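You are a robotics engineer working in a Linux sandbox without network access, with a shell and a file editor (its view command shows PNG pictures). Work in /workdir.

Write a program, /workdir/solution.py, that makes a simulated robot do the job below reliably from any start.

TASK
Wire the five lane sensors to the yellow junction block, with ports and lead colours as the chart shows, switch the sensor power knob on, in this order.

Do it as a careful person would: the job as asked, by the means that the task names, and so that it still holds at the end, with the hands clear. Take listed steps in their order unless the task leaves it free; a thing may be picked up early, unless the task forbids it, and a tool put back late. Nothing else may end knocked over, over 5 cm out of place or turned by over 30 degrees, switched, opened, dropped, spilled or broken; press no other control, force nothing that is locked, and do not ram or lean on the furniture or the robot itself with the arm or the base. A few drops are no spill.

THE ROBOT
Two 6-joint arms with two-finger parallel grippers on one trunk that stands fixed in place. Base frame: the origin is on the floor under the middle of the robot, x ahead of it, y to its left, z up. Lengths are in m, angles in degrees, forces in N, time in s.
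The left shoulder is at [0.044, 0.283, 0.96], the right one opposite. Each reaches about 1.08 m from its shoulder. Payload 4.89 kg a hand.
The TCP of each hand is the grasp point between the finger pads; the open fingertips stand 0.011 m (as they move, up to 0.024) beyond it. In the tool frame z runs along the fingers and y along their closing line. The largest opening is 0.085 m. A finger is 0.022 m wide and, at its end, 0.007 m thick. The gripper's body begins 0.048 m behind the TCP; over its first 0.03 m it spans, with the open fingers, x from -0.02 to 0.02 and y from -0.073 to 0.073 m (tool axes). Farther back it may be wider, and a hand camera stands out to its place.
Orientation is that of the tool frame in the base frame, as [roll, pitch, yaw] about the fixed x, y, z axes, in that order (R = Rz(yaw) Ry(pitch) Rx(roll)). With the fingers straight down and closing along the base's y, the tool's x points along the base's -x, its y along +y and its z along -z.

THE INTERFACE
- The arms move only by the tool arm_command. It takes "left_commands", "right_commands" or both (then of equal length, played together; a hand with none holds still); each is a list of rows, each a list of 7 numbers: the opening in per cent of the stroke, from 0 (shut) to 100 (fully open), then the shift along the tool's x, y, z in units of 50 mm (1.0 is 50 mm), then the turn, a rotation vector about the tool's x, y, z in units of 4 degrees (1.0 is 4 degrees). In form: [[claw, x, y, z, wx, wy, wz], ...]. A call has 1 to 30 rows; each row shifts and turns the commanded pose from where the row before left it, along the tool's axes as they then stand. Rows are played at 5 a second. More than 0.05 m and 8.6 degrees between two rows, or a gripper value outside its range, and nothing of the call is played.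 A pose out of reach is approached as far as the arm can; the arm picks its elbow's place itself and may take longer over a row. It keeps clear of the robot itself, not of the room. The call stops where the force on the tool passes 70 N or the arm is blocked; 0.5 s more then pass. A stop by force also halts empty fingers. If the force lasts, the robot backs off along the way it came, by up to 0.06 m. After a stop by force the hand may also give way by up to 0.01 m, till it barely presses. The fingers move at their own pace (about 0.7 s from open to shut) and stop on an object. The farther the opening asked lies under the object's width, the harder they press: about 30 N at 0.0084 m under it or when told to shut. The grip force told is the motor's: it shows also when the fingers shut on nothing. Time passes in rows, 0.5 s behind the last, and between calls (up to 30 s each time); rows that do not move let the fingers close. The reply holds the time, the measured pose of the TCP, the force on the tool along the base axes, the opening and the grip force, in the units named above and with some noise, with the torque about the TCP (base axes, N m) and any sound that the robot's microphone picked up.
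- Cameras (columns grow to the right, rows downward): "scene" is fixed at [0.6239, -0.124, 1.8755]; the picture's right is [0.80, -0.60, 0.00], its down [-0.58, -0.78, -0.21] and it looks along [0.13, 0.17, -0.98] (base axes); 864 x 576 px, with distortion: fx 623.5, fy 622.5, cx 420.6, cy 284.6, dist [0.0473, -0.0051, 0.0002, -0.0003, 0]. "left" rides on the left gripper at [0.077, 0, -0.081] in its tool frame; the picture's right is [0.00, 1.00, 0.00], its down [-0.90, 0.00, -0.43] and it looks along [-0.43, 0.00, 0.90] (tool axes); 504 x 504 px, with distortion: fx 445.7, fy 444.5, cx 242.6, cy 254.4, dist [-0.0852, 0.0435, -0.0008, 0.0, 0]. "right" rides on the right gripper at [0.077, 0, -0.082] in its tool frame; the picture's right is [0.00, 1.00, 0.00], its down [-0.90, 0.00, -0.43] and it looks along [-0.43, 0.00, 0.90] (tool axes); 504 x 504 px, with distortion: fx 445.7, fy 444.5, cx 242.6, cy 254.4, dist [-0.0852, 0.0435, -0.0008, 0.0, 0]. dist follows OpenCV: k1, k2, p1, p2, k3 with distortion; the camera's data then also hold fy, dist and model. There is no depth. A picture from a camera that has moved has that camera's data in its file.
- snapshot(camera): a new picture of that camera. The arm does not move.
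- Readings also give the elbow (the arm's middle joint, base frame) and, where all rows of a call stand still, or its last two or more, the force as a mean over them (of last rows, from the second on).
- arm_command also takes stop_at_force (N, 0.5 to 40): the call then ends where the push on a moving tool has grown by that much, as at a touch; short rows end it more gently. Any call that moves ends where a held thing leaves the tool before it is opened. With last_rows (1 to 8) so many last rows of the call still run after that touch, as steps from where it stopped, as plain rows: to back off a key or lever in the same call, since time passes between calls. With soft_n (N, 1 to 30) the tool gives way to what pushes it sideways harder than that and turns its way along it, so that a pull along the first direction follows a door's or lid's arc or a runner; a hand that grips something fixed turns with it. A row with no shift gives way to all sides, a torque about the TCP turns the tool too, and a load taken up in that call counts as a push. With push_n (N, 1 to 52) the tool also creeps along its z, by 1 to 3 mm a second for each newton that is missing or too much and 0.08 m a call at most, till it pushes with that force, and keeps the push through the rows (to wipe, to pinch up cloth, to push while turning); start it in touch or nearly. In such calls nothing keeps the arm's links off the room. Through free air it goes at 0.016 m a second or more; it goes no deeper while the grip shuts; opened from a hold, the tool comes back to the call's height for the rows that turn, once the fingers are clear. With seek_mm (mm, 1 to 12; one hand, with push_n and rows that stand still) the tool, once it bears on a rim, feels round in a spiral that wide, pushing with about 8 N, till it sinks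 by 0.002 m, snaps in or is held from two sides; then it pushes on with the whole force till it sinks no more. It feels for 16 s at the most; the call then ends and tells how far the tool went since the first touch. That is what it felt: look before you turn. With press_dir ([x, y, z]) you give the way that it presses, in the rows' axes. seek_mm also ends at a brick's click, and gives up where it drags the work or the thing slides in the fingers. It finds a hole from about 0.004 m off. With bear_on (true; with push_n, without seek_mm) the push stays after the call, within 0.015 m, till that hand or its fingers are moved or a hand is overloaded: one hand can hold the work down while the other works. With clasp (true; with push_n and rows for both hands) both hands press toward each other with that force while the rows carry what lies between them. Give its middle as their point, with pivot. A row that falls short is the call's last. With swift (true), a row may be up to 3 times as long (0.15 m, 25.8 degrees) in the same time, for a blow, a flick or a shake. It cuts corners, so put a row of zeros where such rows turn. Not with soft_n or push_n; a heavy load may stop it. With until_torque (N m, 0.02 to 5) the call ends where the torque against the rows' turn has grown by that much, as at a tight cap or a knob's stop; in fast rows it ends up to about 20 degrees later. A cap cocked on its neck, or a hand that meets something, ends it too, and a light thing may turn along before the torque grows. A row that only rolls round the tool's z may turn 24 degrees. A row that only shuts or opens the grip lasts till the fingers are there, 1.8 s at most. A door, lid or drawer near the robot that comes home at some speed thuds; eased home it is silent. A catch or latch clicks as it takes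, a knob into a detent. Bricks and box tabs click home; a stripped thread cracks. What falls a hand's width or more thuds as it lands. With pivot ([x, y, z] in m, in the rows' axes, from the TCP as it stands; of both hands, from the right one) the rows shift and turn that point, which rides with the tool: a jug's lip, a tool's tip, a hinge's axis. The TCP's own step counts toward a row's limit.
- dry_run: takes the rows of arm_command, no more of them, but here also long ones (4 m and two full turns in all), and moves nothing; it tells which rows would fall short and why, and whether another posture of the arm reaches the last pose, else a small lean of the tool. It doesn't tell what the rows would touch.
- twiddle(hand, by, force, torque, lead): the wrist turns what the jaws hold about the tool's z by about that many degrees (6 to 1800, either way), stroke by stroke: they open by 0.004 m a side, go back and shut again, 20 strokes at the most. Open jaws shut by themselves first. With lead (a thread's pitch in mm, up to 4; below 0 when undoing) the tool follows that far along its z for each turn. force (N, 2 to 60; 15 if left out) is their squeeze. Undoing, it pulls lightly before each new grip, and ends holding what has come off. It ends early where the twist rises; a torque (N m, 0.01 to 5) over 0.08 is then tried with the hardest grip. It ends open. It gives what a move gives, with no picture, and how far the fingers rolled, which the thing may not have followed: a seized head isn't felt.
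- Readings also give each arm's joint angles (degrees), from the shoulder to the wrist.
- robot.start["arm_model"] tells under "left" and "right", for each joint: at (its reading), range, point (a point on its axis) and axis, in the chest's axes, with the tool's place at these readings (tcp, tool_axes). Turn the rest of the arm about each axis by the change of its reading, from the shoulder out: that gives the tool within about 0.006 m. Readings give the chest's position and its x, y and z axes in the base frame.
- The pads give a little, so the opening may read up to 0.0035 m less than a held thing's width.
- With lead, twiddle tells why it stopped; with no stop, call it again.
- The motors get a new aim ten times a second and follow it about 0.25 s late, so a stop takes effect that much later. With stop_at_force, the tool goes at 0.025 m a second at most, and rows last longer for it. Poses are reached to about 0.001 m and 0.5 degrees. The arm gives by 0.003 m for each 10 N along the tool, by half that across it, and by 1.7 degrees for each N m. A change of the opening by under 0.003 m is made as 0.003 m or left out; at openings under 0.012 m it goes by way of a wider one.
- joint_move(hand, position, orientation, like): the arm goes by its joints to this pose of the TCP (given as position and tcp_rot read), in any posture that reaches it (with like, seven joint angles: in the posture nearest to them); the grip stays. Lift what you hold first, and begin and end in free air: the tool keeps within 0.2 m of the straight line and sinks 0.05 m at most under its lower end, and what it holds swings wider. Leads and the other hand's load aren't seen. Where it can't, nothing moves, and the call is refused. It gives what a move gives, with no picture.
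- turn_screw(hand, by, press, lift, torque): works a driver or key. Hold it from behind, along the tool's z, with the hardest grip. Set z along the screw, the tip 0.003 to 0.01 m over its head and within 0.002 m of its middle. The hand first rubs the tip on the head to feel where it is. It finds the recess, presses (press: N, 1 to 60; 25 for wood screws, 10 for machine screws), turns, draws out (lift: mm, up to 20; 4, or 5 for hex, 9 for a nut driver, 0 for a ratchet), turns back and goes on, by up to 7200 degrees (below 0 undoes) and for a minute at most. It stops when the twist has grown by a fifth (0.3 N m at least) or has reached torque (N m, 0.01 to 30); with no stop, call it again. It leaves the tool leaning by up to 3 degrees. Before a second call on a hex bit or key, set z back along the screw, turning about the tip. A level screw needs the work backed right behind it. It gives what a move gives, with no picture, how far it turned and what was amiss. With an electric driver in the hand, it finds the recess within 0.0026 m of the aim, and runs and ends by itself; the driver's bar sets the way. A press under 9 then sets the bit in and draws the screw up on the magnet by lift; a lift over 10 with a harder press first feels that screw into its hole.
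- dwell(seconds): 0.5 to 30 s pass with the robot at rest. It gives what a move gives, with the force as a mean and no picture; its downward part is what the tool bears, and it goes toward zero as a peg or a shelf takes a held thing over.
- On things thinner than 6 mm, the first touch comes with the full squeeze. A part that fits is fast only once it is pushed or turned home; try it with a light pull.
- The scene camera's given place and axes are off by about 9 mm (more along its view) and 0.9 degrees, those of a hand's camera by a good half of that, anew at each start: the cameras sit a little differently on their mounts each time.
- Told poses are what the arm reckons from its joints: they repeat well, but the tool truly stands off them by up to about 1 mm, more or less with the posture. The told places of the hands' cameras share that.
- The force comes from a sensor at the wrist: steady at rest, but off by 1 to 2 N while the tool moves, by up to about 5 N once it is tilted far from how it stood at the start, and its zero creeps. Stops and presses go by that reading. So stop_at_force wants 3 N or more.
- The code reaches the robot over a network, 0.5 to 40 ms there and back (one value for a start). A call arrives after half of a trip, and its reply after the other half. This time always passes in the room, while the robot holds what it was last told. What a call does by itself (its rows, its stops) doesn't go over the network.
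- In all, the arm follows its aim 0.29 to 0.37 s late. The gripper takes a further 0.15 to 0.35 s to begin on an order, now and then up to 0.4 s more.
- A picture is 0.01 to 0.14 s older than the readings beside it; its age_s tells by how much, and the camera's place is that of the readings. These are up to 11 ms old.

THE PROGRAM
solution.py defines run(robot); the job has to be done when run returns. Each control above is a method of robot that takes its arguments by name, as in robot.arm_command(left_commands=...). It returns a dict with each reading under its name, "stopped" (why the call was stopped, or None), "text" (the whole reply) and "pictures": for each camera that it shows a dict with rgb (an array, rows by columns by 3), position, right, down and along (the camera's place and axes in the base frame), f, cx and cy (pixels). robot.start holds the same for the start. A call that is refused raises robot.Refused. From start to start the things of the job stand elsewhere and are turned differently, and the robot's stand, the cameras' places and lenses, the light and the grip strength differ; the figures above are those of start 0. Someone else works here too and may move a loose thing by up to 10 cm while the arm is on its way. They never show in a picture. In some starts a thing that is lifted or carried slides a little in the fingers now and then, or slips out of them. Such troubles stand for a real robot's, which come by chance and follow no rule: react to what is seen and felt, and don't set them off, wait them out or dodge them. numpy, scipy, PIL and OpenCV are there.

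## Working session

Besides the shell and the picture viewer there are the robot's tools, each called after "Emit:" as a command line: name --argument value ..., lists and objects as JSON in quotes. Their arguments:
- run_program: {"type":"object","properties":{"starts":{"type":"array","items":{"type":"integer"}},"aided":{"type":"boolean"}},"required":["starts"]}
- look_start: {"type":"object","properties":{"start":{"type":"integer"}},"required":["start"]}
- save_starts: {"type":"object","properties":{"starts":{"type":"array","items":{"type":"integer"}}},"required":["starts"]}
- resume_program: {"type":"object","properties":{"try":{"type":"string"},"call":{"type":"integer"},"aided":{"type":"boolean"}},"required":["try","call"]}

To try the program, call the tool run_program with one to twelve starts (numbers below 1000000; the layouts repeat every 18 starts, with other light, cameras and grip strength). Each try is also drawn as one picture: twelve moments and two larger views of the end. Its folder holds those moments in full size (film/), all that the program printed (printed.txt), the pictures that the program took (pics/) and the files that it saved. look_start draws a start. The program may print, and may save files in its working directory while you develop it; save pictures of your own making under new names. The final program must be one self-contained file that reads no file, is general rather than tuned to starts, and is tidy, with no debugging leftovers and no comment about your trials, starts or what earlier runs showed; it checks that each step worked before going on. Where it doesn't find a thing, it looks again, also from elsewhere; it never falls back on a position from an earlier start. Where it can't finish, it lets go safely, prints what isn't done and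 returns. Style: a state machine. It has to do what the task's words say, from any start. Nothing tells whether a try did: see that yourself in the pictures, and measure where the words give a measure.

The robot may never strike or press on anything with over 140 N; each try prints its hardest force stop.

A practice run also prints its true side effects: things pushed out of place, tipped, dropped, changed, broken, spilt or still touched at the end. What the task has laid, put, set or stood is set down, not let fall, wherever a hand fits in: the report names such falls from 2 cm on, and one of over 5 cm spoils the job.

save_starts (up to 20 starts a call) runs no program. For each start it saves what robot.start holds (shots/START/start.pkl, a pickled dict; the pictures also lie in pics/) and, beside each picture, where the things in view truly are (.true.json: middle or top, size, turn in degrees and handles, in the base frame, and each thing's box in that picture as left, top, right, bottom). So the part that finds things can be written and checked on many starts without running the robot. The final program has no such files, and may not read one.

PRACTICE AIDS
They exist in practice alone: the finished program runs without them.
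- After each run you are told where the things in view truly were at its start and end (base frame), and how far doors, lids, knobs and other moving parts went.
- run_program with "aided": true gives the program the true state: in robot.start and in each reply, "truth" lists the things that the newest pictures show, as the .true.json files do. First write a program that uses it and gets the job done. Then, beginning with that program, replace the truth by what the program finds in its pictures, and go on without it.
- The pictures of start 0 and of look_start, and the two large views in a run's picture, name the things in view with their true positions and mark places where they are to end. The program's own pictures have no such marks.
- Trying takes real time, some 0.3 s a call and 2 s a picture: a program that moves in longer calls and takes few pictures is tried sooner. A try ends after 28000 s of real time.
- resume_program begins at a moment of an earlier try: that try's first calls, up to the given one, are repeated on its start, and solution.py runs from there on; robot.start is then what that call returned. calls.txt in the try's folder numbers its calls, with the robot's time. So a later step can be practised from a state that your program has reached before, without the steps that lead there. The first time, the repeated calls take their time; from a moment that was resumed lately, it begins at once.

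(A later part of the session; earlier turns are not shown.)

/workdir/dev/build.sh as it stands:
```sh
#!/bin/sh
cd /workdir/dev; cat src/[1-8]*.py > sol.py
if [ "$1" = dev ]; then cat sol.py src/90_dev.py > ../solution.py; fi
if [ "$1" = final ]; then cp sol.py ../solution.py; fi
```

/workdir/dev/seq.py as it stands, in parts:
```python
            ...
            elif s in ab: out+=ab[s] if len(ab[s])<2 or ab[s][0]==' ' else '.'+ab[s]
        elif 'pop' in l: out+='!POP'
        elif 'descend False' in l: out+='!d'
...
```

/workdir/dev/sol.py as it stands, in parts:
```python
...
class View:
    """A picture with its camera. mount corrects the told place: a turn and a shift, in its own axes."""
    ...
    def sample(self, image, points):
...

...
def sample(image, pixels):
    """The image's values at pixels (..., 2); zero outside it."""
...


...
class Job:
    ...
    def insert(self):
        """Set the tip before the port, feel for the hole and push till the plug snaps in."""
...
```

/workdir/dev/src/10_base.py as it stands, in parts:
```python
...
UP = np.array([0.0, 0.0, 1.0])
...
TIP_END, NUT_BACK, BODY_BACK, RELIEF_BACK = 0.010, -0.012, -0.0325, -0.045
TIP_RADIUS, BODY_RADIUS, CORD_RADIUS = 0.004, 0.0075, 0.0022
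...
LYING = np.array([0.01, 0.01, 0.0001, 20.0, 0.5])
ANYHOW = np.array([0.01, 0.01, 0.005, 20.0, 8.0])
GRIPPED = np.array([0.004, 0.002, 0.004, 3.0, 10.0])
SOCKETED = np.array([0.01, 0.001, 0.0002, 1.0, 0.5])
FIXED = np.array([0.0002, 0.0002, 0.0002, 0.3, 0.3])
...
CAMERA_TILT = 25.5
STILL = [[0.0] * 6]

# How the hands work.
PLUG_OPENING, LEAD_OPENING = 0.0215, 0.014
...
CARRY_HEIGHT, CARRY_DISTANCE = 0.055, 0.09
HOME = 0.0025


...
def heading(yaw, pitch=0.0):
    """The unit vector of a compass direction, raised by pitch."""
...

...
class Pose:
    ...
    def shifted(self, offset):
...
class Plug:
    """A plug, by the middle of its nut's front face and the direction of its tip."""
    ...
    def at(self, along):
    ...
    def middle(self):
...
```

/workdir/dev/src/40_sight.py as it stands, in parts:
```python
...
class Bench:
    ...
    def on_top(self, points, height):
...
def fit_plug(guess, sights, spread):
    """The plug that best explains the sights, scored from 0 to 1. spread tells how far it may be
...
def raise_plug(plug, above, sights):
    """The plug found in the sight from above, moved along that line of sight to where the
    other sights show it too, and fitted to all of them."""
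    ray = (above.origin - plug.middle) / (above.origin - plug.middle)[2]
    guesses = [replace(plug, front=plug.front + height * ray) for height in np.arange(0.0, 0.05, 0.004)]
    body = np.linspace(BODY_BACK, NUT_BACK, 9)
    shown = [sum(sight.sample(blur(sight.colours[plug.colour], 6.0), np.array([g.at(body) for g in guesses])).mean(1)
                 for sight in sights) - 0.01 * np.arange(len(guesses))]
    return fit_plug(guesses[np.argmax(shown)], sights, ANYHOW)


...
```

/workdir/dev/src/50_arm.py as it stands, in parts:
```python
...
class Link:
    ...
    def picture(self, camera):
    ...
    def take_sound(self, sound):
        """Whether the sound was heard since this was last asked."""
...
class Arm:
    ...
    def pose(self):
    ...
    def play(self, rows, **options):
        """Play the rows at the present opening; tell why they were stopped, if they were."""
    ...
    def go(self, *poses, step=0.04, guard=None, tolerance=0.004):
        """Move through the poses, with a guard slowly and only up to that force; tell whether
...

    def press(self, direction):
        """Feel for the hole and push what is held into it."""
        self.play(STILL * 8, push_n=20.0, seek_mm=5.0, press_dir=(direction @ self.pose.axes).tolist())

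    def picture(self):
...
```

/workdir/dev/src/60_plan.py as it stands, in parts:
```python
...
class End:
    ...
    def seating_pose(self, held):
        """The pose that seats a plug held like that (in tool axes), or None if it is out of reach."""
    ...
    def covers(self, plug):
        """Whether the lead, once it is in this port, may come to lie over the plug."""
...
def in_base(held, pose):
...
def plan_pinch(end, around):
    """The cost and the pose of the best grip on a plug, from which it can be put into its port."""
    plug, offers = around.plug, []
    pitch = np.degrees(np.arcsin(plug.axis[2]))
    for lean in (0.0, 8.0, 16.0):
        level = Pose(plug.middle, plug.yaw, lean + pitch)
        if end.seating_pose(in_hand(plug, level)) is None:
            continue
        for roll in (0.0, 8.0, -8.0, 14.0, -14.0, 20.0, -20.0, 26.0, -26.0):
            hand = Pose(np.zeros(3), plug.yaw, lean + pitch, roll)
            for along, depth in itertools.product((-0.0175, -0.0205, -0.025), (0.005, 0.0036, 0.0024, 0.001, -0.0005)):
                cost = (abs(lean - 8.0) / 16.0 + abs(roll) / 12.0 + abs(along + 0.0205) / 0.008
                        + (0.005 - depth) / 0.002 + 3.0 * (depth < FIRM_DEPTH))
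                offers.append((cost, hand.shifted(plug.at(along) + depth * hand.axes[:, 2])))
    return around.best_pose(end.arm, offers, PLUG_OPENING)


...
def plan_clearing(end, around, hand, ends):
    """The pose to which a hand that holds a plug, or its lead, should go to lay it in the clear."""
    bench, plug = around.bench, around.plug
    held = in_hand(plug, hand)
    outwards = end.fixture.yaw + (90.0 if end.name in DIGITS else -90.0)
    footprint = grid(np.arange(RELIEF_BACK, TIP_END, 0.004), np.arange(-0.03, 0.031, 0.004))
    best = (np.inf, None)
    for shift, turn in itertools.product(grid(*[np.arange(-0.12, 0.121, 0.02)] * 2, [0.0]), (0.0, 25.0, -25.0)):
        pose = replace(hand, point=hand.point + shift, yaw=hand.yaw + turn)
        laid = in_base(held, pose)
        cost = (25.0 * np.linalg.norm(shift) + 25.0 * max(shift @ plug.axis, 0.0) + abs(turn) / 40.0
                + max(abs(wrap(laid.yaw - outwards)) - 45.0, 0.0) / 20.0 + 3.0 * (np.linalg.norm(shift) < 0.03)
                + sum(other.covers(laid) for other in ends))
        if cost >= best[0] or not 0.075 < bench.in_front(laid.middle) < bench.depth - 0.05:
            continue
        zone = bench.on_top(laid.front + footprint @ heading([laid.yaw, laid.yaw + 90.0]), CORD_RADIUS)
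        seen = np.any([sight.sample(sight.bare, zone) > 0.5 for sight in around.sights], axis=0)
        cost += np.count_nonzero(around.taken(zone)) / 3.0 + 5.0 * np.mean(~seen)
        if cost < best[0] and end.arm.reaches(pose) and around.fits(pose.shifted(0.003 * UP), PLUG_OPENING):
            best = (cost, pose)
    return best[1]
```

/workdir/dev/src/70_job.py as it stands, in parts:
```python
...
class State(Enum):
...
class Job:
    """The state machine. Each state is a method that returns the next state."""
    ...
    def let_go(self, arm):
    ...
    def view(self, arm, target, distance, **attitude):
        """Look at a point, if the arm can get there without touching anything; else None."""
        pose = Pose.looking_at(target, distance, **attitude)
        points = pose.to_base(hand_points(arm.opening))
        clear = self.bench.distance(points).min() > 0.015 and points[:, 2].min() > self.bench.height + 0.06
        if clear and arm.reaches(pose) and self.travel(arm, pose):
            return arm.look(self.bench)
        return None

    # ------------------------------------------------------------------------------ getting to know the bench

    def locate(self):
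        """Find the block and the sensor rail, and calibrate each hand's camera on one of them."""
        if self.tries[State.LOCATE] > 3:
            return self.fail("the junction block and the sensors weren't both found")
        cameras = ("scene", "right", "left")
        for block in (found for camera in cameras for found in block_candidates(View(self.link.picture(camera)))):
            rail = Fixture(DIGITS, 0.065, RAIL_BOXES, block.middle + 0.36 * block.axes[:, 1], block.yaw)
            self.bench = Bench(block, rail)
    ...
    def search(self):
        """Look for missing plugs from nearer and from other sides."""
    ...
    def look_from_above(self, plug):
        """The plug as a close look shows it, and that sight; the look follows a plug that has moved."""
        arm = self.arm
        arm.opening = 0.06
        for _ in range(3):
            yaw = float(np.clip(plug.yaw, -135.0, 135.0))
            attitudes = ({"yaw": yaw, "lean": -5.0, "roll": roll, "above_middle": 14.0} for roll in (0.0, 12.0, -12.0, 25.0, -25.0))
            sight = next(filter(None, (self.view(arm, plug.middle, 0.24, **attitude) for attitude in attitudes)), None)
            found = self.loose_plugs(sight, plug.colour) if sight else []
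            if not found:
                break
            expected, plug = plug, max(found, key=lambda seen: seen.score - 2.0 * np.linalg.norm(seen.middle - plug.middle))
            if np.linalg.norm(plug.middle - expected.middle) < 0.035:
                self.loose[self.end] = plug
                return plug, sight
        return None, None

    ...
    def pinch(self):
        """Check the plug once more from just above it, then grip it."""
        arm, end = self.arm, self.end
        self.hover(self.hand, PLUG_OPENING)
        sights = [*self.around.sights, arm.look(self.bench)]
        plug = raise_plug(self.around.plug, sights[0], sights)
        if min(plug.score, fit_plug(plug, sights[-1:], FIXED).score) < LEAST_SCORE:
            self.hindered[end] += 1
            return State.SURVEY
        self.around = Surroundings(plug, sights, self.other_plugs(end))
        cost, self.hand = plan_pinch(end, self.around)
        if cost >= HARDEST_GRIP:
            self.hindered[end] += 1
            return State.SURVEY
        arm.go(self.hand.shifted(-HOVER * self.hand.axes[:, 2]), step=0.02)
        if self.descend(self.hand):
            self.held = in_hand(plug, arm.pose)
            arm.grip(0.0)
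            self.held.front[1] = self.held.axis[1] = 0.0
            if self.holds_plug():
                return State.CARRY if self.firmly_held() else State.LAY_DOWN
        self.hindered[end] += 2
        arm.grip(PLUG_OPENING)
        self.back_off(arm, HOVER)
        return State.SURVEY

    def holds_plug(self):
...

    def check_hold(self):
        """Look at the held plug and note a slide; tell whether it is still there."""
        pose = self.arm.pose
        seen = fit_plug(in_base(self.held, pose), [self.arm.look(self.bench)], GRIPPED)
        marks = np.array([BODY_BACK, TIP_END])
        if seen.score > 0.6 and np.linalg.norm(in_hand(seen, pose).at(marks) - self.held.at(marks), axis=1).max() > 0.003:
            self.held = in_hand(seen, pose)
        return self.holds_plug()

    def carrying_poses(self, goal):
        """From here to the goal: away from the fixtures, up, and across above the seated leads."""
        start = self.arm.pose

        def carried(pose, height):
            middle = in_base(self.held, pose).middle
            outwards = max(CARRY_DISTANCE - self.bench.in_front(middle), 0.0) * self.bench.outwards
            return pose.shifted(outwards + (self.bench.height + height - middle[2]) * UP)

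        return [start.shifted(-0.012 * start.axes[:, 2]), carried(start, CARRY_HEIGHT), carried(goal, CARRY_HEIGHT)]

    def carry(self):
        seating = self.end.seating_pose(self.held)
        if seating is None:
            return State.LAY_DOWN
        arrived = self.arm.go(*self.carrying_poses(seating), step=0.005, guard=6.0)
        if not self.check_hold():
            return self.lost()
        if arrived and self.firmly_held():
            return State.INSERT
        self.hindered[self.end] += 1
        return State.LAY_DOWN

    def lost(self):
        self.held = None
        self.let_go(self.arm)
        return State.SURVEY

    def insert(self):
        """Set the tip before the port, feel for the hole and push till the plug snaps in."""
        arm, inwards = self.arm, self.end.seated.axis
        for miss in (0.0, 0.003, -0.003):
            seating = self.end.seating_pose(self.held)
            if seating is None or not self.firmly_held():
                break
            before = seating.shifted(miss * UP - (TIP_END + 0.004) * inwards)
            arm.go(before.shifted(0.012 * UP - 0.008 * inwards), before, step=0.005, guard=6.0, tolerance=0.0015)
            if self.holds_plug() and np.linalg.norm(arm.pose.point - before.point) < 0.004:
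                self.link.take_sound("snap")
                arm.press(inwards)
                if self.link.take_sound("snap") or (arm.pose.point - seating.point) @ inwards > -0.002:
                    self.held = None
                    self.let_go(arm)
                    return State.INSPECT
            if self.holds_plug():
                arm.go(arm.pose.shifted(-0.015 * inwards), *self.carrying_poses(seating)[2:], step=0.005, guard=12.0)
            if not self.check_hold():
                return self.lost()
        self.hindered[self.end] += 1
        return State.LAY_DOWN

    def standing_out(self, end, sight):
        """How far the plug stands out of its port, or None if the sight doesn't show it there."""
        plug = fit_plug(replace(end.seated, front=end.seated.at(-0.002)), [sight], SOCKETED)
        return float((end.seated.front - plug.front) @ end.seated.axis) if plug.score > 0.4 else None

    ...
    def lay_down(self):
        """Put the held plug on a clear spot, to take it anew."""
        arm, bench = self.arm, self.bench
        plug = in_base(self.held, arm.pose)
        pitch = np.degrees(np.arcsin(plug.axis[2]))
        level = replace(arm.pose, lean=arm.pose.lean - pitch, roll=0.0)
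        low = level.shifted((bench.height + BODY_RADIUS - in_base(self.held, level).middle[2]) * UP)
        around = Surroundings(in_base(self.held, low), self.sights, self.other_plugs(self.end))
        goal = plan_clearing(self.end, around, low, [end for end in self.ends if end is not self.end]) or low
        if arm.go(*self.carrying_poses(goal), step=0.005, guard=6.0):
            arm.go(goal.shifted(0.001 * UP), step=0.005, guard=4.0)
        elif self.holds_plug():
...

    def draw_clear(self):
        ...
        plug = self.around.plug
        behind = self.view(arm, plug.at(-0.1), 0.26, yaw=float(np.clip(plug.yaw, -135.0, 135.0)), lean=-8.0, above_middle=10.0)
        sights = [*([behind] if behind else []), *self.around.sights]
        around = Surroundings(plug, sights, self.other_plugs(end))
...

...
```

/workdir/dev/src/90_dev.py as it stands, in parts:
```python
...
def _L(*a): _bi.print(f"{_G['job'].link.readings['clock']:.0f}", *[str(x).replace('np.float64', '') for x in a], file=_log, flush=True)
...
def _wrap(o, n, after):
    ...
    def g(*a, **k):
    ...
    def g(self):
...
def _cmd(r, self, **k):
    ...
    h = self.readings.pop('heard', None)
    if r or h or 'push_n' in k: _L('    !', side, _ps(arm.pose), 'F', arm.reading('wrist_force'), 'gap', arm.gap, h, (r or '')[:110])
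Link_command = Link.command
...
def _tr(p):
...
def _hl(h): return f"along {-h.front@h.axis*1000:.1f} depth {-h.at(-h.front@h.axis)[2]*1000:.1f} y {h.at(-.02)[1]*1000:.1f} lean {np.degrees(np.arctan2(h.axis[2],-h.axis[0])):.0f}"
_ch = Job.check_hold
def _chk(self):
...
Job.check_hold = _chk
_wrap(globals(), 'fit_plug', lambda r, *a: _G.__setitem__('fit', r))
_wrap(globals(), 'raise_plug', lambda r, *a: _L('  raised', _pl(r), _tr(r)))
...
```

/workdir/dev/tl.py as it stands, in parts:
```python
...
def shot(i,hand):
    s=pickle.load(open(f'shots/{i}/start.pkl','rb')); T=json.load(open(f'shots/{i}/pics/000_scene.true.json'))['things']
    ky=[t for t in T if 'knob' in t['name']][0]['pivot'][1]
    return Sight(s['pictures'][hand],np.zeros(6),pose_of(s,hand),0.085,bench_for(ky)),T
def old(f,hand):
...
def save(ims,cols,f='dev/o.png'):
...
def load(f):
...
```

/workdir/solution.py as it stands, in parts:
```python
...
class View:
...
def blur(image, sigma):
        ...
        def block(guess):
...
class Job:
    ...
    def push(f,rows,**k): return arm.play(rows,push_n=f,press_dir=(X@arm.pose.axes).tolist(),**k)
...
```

```bash
cd /workdir && cat runs/008_start12/log.txt
```

```text
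trial 0 0 0 inhand (array([-4.5,  0.4, -4.4]), 91)
    light out [ 8.4 -0.6  0.7] l7.7 y0.1 F [-5.1, 3.5, -0.9] T [-0.09, 0.08, 0.06] [] t 73.2
    firm out [ 0.6 -0.6  0.6] l7.6 y0.1 F [-8.9, 3.4, 1.5] T [0.01, 0.11, 0.08] ['snap'] t 75.1
    pulled out [19.6  0.4 -0.3] l8.1 y0.2 F [0.7, 0.7, -0.6] T [-0.11, 0.05, 0.0] ['pop'] t 77.4
trial 0 0 5 inhand (array([-5. ,  0.1, -5.2]), 95)
    light out [ 8.2 -0.7  1.7] l12.5 y-0.2 F [-5.6, 3.4, 1.1] T [-0.11, -0.01, 0.06] [] t 80.9
    firm out [ 5.4 -0.5  1.4] l12.0 y-0.1 F [-20.1, 4.8, 4.1] T [-0.04, 0.27, 0.14] [] t 82.8
    wiggle out [-0.4 -0.7 -0.1] l12.6 y-0.1 F [-14.9, 4.5, 6.0] T [-0.07, 0.05, 0.02] ['snap'] t 86.7
    pulled out [21.4 -0.6 -0.2] l12.6 y-0.1 F [0.8, 0.8, 0.3] T [-0.11, 0.1, -0.02] ['pop'] t 90.5
trial 0 0 -5 inhand (array([-3.9,  0.2, -5.5]), 81)
    light out [ 7.7 -0.5 -1.4] l3.1 y0.0 F [-4.9, 2.0, 3.2] T [0.01, -0.02, 0.03] [] t 94.2
    firm out [ 6.1 -0.8 -1.4] l2.3 y0.0 F [-21.3, 4.1, 5.8] T [0.04, 0.29, 0.09] [] t 96.1
    wiggle out [-0.9 -0.7  1.6] l2.5 y-0.1 F [-16.2, 4.0, -1.9] T [0.0, 0.18, 0.07] ['snap'] t 100.0
    pulled out [21.6 -0.6  2.3] l2.7 y-0.5 F [0.8, 0.2, 0.1] T [-0.04, 0.08, -0.02] ['pop'] t 103.8
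trial 0 1.5 0 inhand (array([-3.2, -0.3, -5.5]), 94)
    light out [10.   0.3 -1.9] l7.7 y0.2 F [-8.3, 1.3, 1.5] T [-0.07, 0.04, 0.0] [] t 107.4
    firm out [10.   0.3 -1.7] l7.1 y0.1 F [-22.0, 3.0, 3.8] T [-0.11, 0.21, 0.0] [] t 109.2
    pulled out [32.4  0.4 -2.2] l7.5 y0.2 F [1.0, 0.4, 0.2] T [-0.04, 0.12, -0.01] [] t 113.0
trial 0 -1.5 0 inhand (array([-3.7,  0.4, -5.6]), 94)
    light out [ 7.  -0.6  2.6] l7.9 y0.3 F [-5.2, 3.2, 0.5] T [-0.05, 0.03, 0.1] [] t 116.8
    firm out [ 3.3 -0.7  2.2] l7.2 y0.3 F [-19.0, 4.4, 3.4] T [0.01, 0.21, 0.12] [] t 118.7
    wiggle out [-1.9 -0.8  1.4] l7.7 y0.3 F [-17.4, 5.6, 5.0] T [0.04, 0.05, 0.06] ['snap'] t 122.6
    pulled out [20.1 -1.1  1.5] l7.7 y0.0 F [1.0, 0.1, -0.3] T [-0.03, 0.12, 0.02] ['pop'] t 126.3
trial 1.5 0 0 inhand (array([-2. , -0.3, -6.2]), 90)
    light out [ 6.6 -0.8  0.9] l7.8 y-0.1 F [-4.6, 0.1, -1.4] T [-0.14, 0.07, -0.03] [] t 129.9
    firm out [-2.  -0.7  1.3] l7.6 y-0.1 F [-9.8, -0.2, -0.2] T [-0.09, 0.11, -0.02] ['snap'] t 131.8
    pulled out [20.9 -0.4  1.7] l7.6 y0.4 F [0.7, 0.9, 0.1] T [-0.13, 0.09, 0.0] ['pop'] t 135.4
trial 0 0 9 inhand (array([-2.7, -0.2, -6.5]), 98)
    light out [ 6.3 -0.5  2.4] l16.7 y0.0 F [-4.9, 2.2, -0.6] T [-0.1, 0.08, 0.03] [] t 139.2
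    firm out [ 4.4 -0.7  2.1] l16.1 y0.2 F [-19.5, 4.7, 1.5] T [-0.12, 0.26, 0.11] [] t 141.1
    wiggle out [-3.  -0.9 -0.4] l16.8 y-0.1 F [-11.3, 3.0, 3.8] T [-0.12, -0.02, 0.05] ['snap'] t 144.9
    pulled out [16.  -0.2  1.7] l16.9 y-0.1 F [0.4, 0.9, 0.3] T [-0.14, 0.04, 0.0] ['pop'] t 147.2
trial 0 0 -9 inhand (array([-1.8,  0.2, -7.7]), 72)
    light out [ 5.7 -0.6 -2.7] l-1.5 y-0.1 F [-10.3, 3.4, 2.1] T [0.05, 0.16, 0.07] [] t 151.2
    firm out [ 4.7 -0.5 -2.5] l-2.0 y-0.1 F [-20.7, 3.7, 5.4] T [0.11, 0.32, 0.08] [] t 153.1
    wiggle out [ 3.6 -0.6 -0.9] l-1.3 y0.2 F [-15.8, 4.3, 1.7] T [0.1, 0.09, 0.08] [] t 157.0
    pulled out [26.2 -1.  -1.2] l-1.3 y0.2 F [0.9, -0.2, -0.5] T [0.04, 0.13, 0.0] [] t 160.7
trial 0 2.5 0 inhand (array([-1.2, -0. , -7.2]), 84)
    light out [ 5.7 -0.8 -0.5] l7.3 y0.3 F [-4.7, 2.8, -2.8] T [-0.02, 0.15, 0.06] [] t 164.5
    firm out [ 3.4 -0.6 -0.2] l6.6 y0.4 F [-19.6, 4.0, -0.4] T [0.04, 0.36, 0.11] [] t 166.4
    wiggle out [-2.8 -0.8  0.7] l7.1 y0.4 F [-15.9, 2.7, -3.4] T [0.04, 0.12, 0.06] ['snap'] t 170.3
    pulled out [19.3 -1.1  1.5] l7.3 y0.5 F [1.1, 0.4, -0.2] T [-0.05, 0.14, 0.03] ['pop'] t 174.1
trial 0 -2.5 0 inhand (array([-1.1,  0.2, -7.1]), 86)
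    light out [ 5.1 -0.7  0.8] l7.7 y0.1 F [-4.2, 2.1, 2.3] T [-0.06, 0.03, 0.04] [] t 177.6
    firm out [ 0.9 -0.8  1. ] l7.0 y0.2 F [-20.1, 4.3, 5.4] T [-0.02, 0.14, 0.11] [] t 179.5
    wiggle out [-3.9 -0.8  2.2] l7.5 y0.3 F [-17.8, 3.9, 3.4] T [-0.03, 0.11, 0.02] ['snap'] t 183.4
    pulled out [18.3 -0.6  2.4] l7.4 y0.3 F [0.7, 0.7, -0.4] T [-0.11, 0.09, 0.0] ['pop'] t 187.2
trial 0 2 -5 inhand (array([-0.2,  0.7, -7.8]), 85)
    light out [ 7.4 -0.  -2.6] l2.4 y-0.1 F [-11.6, 0.6, 1.5] T [-0.05, 0.16, 0.03] [] t 190.9
    firm out [ 7.4  0.2 -2.5] l1.9 y-0.1 F [-22.3, 2.0, 3.0] T [-0.01, 0.24, 0.09] [] t 192.8
    wiggle out [ 7.3  0.1 -2.1] l2.1 y-0.2 F [-18.4, 0.7, 1.2] T [0.02, 0.33, 0.02] [] t 196.7
    pulled out [29.3  0.1 -2.1] l2.0 y-0.2 F [1.1, 0.6, -0.4] T [-0.05, 0.15, 0.01] [] t 200.5
trial 0 -2 5 inhand (array([-0.2, -0.2, -7.1]), 96)
    light out [ 3.9 -0.8  3. ] l12.9 y-0.1 F [-6.3, 3.4, 1.7] T [-0.1, 0.07, 0.05] [] t 204.3
    firm out [ 1.6 -0.7  3.1] l12.2 y0.1 F [-20.5, 4.9, 3.9] T [-0.08, 0.18, 0.13] [] t 206.1
    wiggle out [-4.8 -0.7  1.3] l12.6 y-0.1 F [-15.1, 5.2, 6.4] T [-0.07, 0.15, 0.06] ['snap'] t 210.0
    pulled out [17.2 -0.7  1.3] l12.6 y0.0 F [0.7, 0.7, -0.2] T [-0.1, 0.08, 0.0] ['pop'] t 213.8
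trial 0 0 0 inhand (array([ 0.6,  0.6, -8.5]), 85)
    light out [ 3.6 -0.6  0.7] l7.4 y0.1 F [-4.1, 3.2, -1.3] T [-0.02, 0.16, 0.09] [] t 217.4
    firm out [ 1.  -0.8  0.9] l6.8 y0.1 F [-20.2, 4.9, 1.9] T [-0.07, 0.3, 0.11] [] t 219.3
    wiggle out [-5.  -0.8  2.3] l7.1 y0.2 F [-15.5, 4.8, -2.1] T [-0.04, 0.12, 0.08] ['snap'] t 223.1
    pulled out [17.3 -1.   1.9] l7.3 y0.4 F [0.7, 0.5, 0.5] T [-0.07, 0.08, 0.0] ['pop'] t 226.9
```

```bash
cd /workdir && python - <<'EOF'
import sys; sys.path.insert(0,'dev')
from tl import *
ims=[]
for i in range(18):
    s=pickle.load(open(f'shots/{i}/start.pkl','rb')); v=View(s['pictures']['scene'])
    ys=np.arange(0.66,-0.44,-0.0021); xs=np.arange(0.95,0.53,-0.0021)
    pts=np.stack(np.broadcast_arrays(xs[:,None],ys[None,:],0.745),-1)
    im=np.clip(v.sample(v.rgb.astype(np.float32),pts)*1.3,0,255).astype(np.uint8).copy()
    cv2.putText(im,str(i),(3,20),0,0.7,(255,0,255),2); ims.append(im)
save(ims,3)
EOF
```

```text
(no output)
```

View /workdir/dev/o.png

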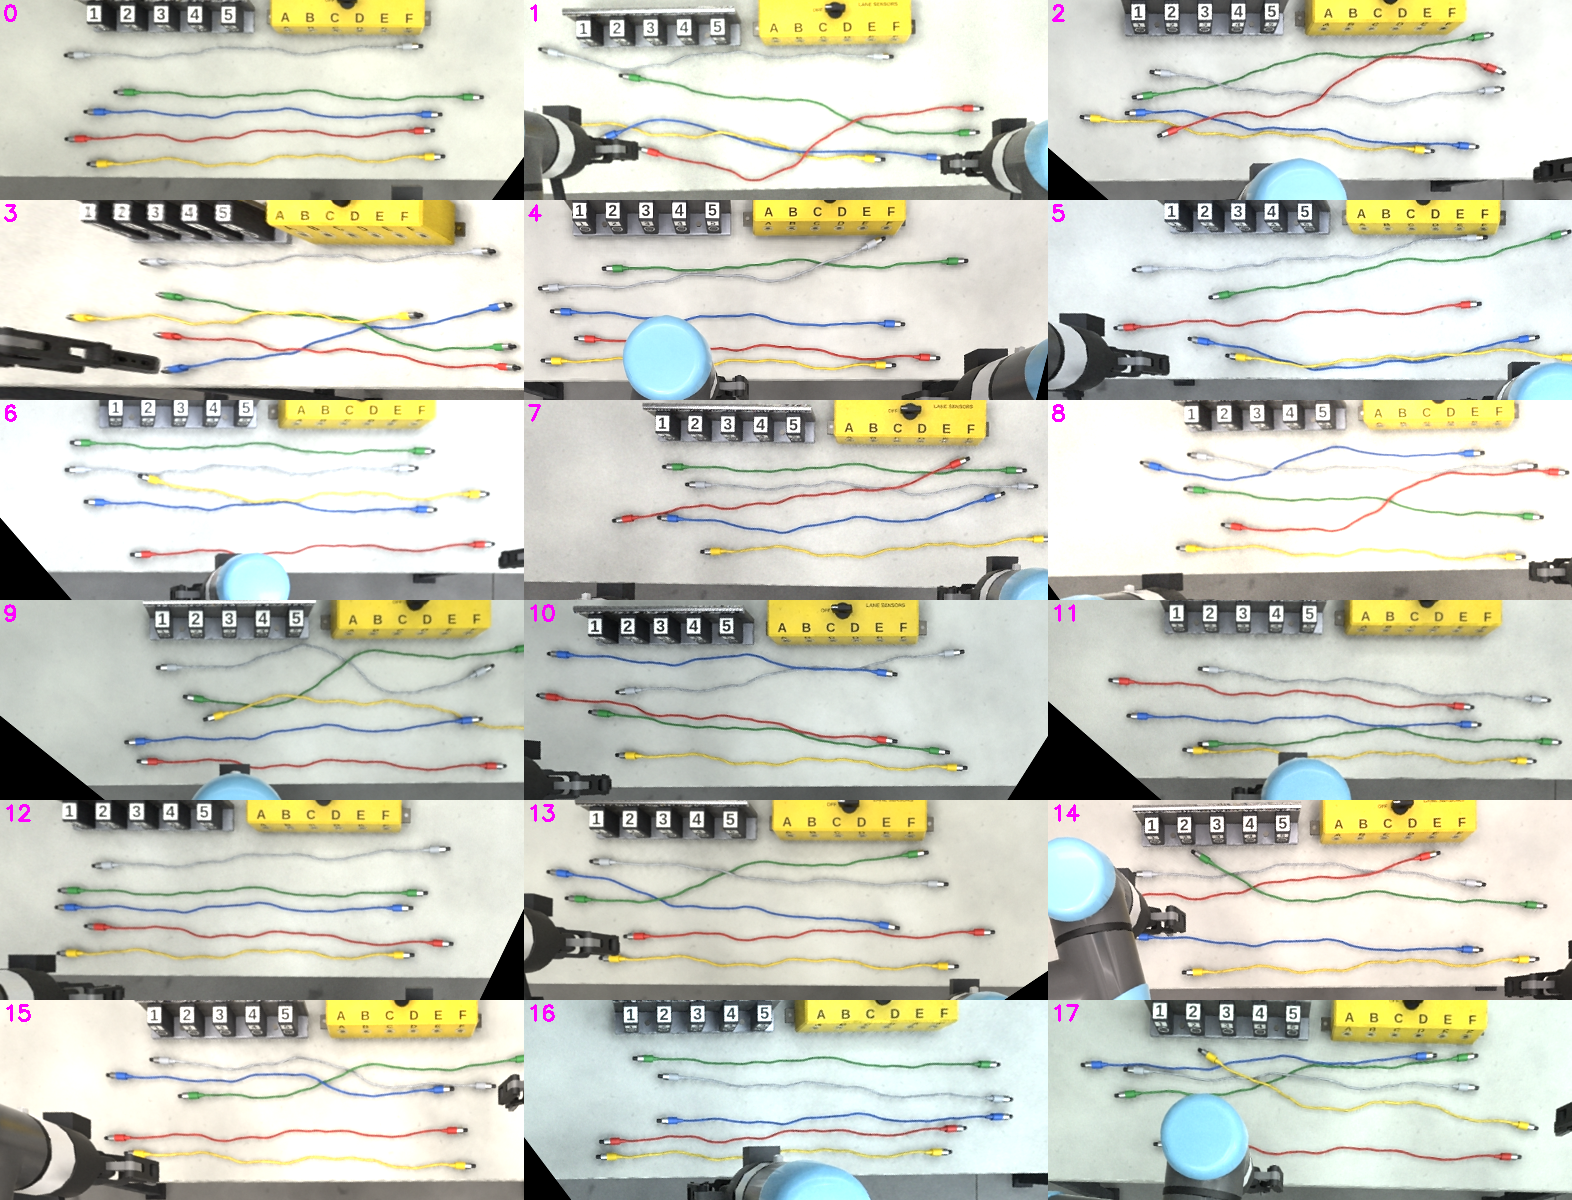

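```bash
cd /workdir && python - <<'EOF'
import re
def sub(f,a,b):
    s=open(f).read(); assert s.count(a)==1,(f,a,s.count(a)); open(f,'w').write(s.replace(a,b))
B,S,A,PL,J,D=['dev/src/'+n for n in ('10_base.py','40_sight.py','50_arm.py','60_plan.py','70_job.py','90_dev.py')]
sub(B,"GRIPPED = np.array([0.004, 0.002, 0.004, 3.0, 10.0])\n","")
sub(B,"STILL = [[0.0] * 6]\n","STILL = [[0.0] * 6]\nROCKING = [[0.0, 0.0, 0.0, 0.0, turn, 0.0] for turn in [0.5] * 4 + [-0.5] * 8 + [0.5] * 4]\n")
sub(A,'''    def press(self, direction):
        """Feel for the hole and push what is held into it."""
        self.play(STILL * 8, push_n=20.0, seek_mm=5.0, press_dir=(direction @ self.pose.axes).tolist())
''','''    def push(self, direction, force, rows=STILL * 7, **options):
        self.play(rows, push_n=force, press_dir=(direction @ self.pose.axes).tolist(), **options)
''')
sub(S,'''    shown = [sum(sight.sample(blur(sight.colours[plug.colour], 6.0), np.array([g.at(body) for g in guesses])).mean(1)
                 for sight in sights) - 0.01 * np.arange(len(guesses))]
    return fit_plug(guesses[np.argmax(shown)], sights, ANYHOW)
''','''    shown = sum(sight.sample(blur(sight.colours[plug.colour], 6.0), np.array([g.at(body) for g in guesses])).mean(1)
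                for sight in sights)
    raised = fit_plug(guesses[np.argmax(shown - 0.01 * np.arange(len(guesses)))], sights, ANYHOW)
    if raised.middle[2] - above.bench.height > BODY_RADIUS + 0.0018:
        return raised
    lying = Plug(plug.colour, above.bench.on_top(raised.front, BODY_RADIUS), heading(raised.yaw))
    return fit_plug(lying, sights, LYING)
''')
sub(PL,"(0.005, 0.0036, 0.0024, 0.001, -0.0005)","(0.005, 0.0036, 0.0024, 0.001)")
sub(PL,"+ sum(other.covers(laid) for other in ends))","+ 2.0 * sum(other.covers(laid) for other in ends))")
sub(J,'''            yaw = float(np.clip(plug.yaw, -135.0, 135.0))
            attitudes = ({"yaw": yaw, "lean": -5.0, "roll": roll, "above_middle": 14.0} for roll in (0.0, 12.0, -12.0, 25.0, -25.0))
            sight = next(filter(None, (self.view(arm, plug.middle, 0.24, **attitude) for attitude in attitudes)), None)
''','''            sight = self.view_down(arm, plug.middle, plug.yaw)
''')
sub(J,'''    # ------------------------------------------------------------------------------ getting to know the bench
''','''    def view_down(self, arm, target, yaw):
        """Look at a point from as steeply above it as the arm can; None if it can't at all."""
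        tilts = sorted(itertools.product((-5.0, 6.0, 18.0, 30.0), (0.0, 12.0, -12.0, 25.0, -25.0)),
                       key=lambda tilt: np.hypot(tilt[0] + 5.0, tilt[1]))
        for facing, (lean, roll) in itertools.product((float(np.clip(yaw, -135.0, 135.0)), self.bench.block.yaw), tilts):
            sight = self.view(arm, target, 0.24, yaw=facing, lean=lean, roll=roll, above_middle=14.0)
            if sight is not None:
                return sight
        return None

    # ------------------------------------------------------------------------------ getting to know the bench
''')
s=open(J).read()
a=s.index("    def check_hold(self):"); b=s.index("    def carrying_poses")
s=s[:a]+s[b:]
a=s.index("    def carry(self):"); b=s.index("    def standing_out")
s=s[:a]+'''    def carry(self):
        seating = self.end.seating_pose(self.held)
        if seating is None:
            return State.LAY_DOWN
        arrived = self.arm.go(*self.carrying_poses(seating), step=0.005, guard=6.0)
        if not self.holds_plug():
            return self.release()
        if arrived:
            return State.INSERT
        self.hindered[self.end] += 1
        return State.LAY_DOWN

    def release(self):
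        self.held = None
        self.let_go(self.arm)
        return State.SURVEY

    def push_home(self):
        """Push the held plug into its port: feel for the hole if the tip bears on the rim, and rock
        the plug if it sticks. Tell whether it snapped in."""
        arm, seated = self.arm, self.end.seated
        self.link.take_sound("snap")
        arm.push(seated.axis, 8.0)
        if (seated.front - in_base(self.held, arm.pose).front) @ seated.axis > TIP_END - 0.0012:
            arm.push(seated.axis, 10.0, seek_mm=6.0)
        snapped = self.link.take_sound("snap")
        for way in ("straight", "rocking", "seeking", "rocking"):
            if snapped or not self.holds_plug():
                break
            pivot = (seated.front - arm.pose.tcp) @ arm.pose.axes
            options = {"straight": {}, "seeking": {"seek_mm": 4.0}, "rocking": {"rows": ROCKING, "pivot": pivot.tolist()}}
            arm.push(seated.axis, PUSH, **options[way])
            snapped = self.link.take_sound("snap")
        if self.holds_plug():
            arm.push(seated.axis, 2.0, STILL * 2)
        return snapped

    def insert(self):
        """Set the tip before the port and push the plug home; a plug that has sagged is tried higher."""
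        arm, inwards = self.arm, self.end.seated.axis
        seating = self.end.seating_pose(self.held)
        for rise in (0.0, 0.005):
            before = seating.shifted(rise * UP - (TIP_END + 0.005) * inwards)
            arm.go(before.shifted(0.012 * UP - 0.008 * inwards), before, step=0.005, guard=6.0, tolerance=0.0015)
            if self.holds_plug() and np.linalg.norm(arm.pose.point - before.point) < 0.005 and self.push_home():
                self.release()
                return State.INSPECT
            if self.holds_plug():
                arm.go(arm.pose.shifted(-0.015 * inwards), self.carrying_poses(seating)[2], step=0.005, guard=15.0)
            if not self.holds_plug():
                return self.release()
        self.hindered[self.end] += 1
        return State.LAY_DOWN

'''+s[b:]
s=s.replace('''            if self.holds_plug():
                arm.press(end.seated.axis)
        self.held = None
        self.let_go(arm)
        return State.INSPECT''','''            if self.holds_plug():
                self.push_home()
        self.release()
        return State.INSPECT''')
s=s.replace("self.lost()","self.release()")
s=s.replace('''        """Put the held plug on a clear spot, to take it anew."""
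        arm, bench = self.arm, self.bench
        plug = in_base(self.held, arm.pose)
        pitch = np.degrees(np.arcsin(plug.axis[2]))
        level = replace(arm.pose, lean=arm.pose.lean - pitch, roll=0.0)
''','''        """Put the held plug on a clear spot near where it lay, to take it anew."""
        arm, bench = self.arm, self.bench
        pitch = np.degrees(np.arcsin(in_base(self.held, self.hand).axis[2]))
        level = replace(self.hand, lean=self.hand.lean - pitch, roll=0.0)
''')
s=s.replace('''        behind = self.view(arm, plug.at(-0.1), 0.26, yaw=float(np.clip(plug.yaw, -135.0, 135.0)), lean=-8.0, above_middle=10.0)
''','''        behind = self.view_down(arm, plug.at(-0.09), plug.yaw)
''')
open(J,'w').write(s)
sub(B,"HOME = 0.0025\n","PUSH = 21.0\nHOME = 0.0025\n")
s=open(D).read()
a=s.index("_ch = Job.check_hold"); b=s.index("_wrap(globals(), 'fit_plug'")
s=s[:a]+'''_ins = Job.insert
def _insert(self):
    self.arm.picture(); _L('  hold gap', self.arm.gap, _hl(self.held), _tr(in_base(self.held, self.arm.pose)), [t['tilt'] for t in (_G['truth'] or []) if t['name'] == self.end.colour + ' plug' and np.linalg.norm(np.array(t['centre']) - self.arm.pose.point) < 0.05])
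    return _ins(self)
Job.insert = _insert
'''+s[b:]
s=s.replace("if r or h or 'push_n' in k: _L('    !', side,","if r or h or 'push_n' in k: _L('    !', side, k.get('push_n', ''), 'seek' if 'seek_mm' in k else 'rock' if 'pivot' in k else '',")
open(D,'w').write(s)
s=open('dev/seq.py').read()
s=s.replace("        elif 'pop' in l:","        elif re.search(r'! \\w+ [\\d.]+ seek',l): out+='s'\n        elif re.search(r'! \\w+ [\\d.]+ rock',l): out+='r'\n        elif 'pop' in l:")
open('dev/seq.py','w').write(s)
EOF
sh dev/build.sh dev && python -c "import ast;ast.parse(open('solution.py').read())"
```

```text
(no output)
```

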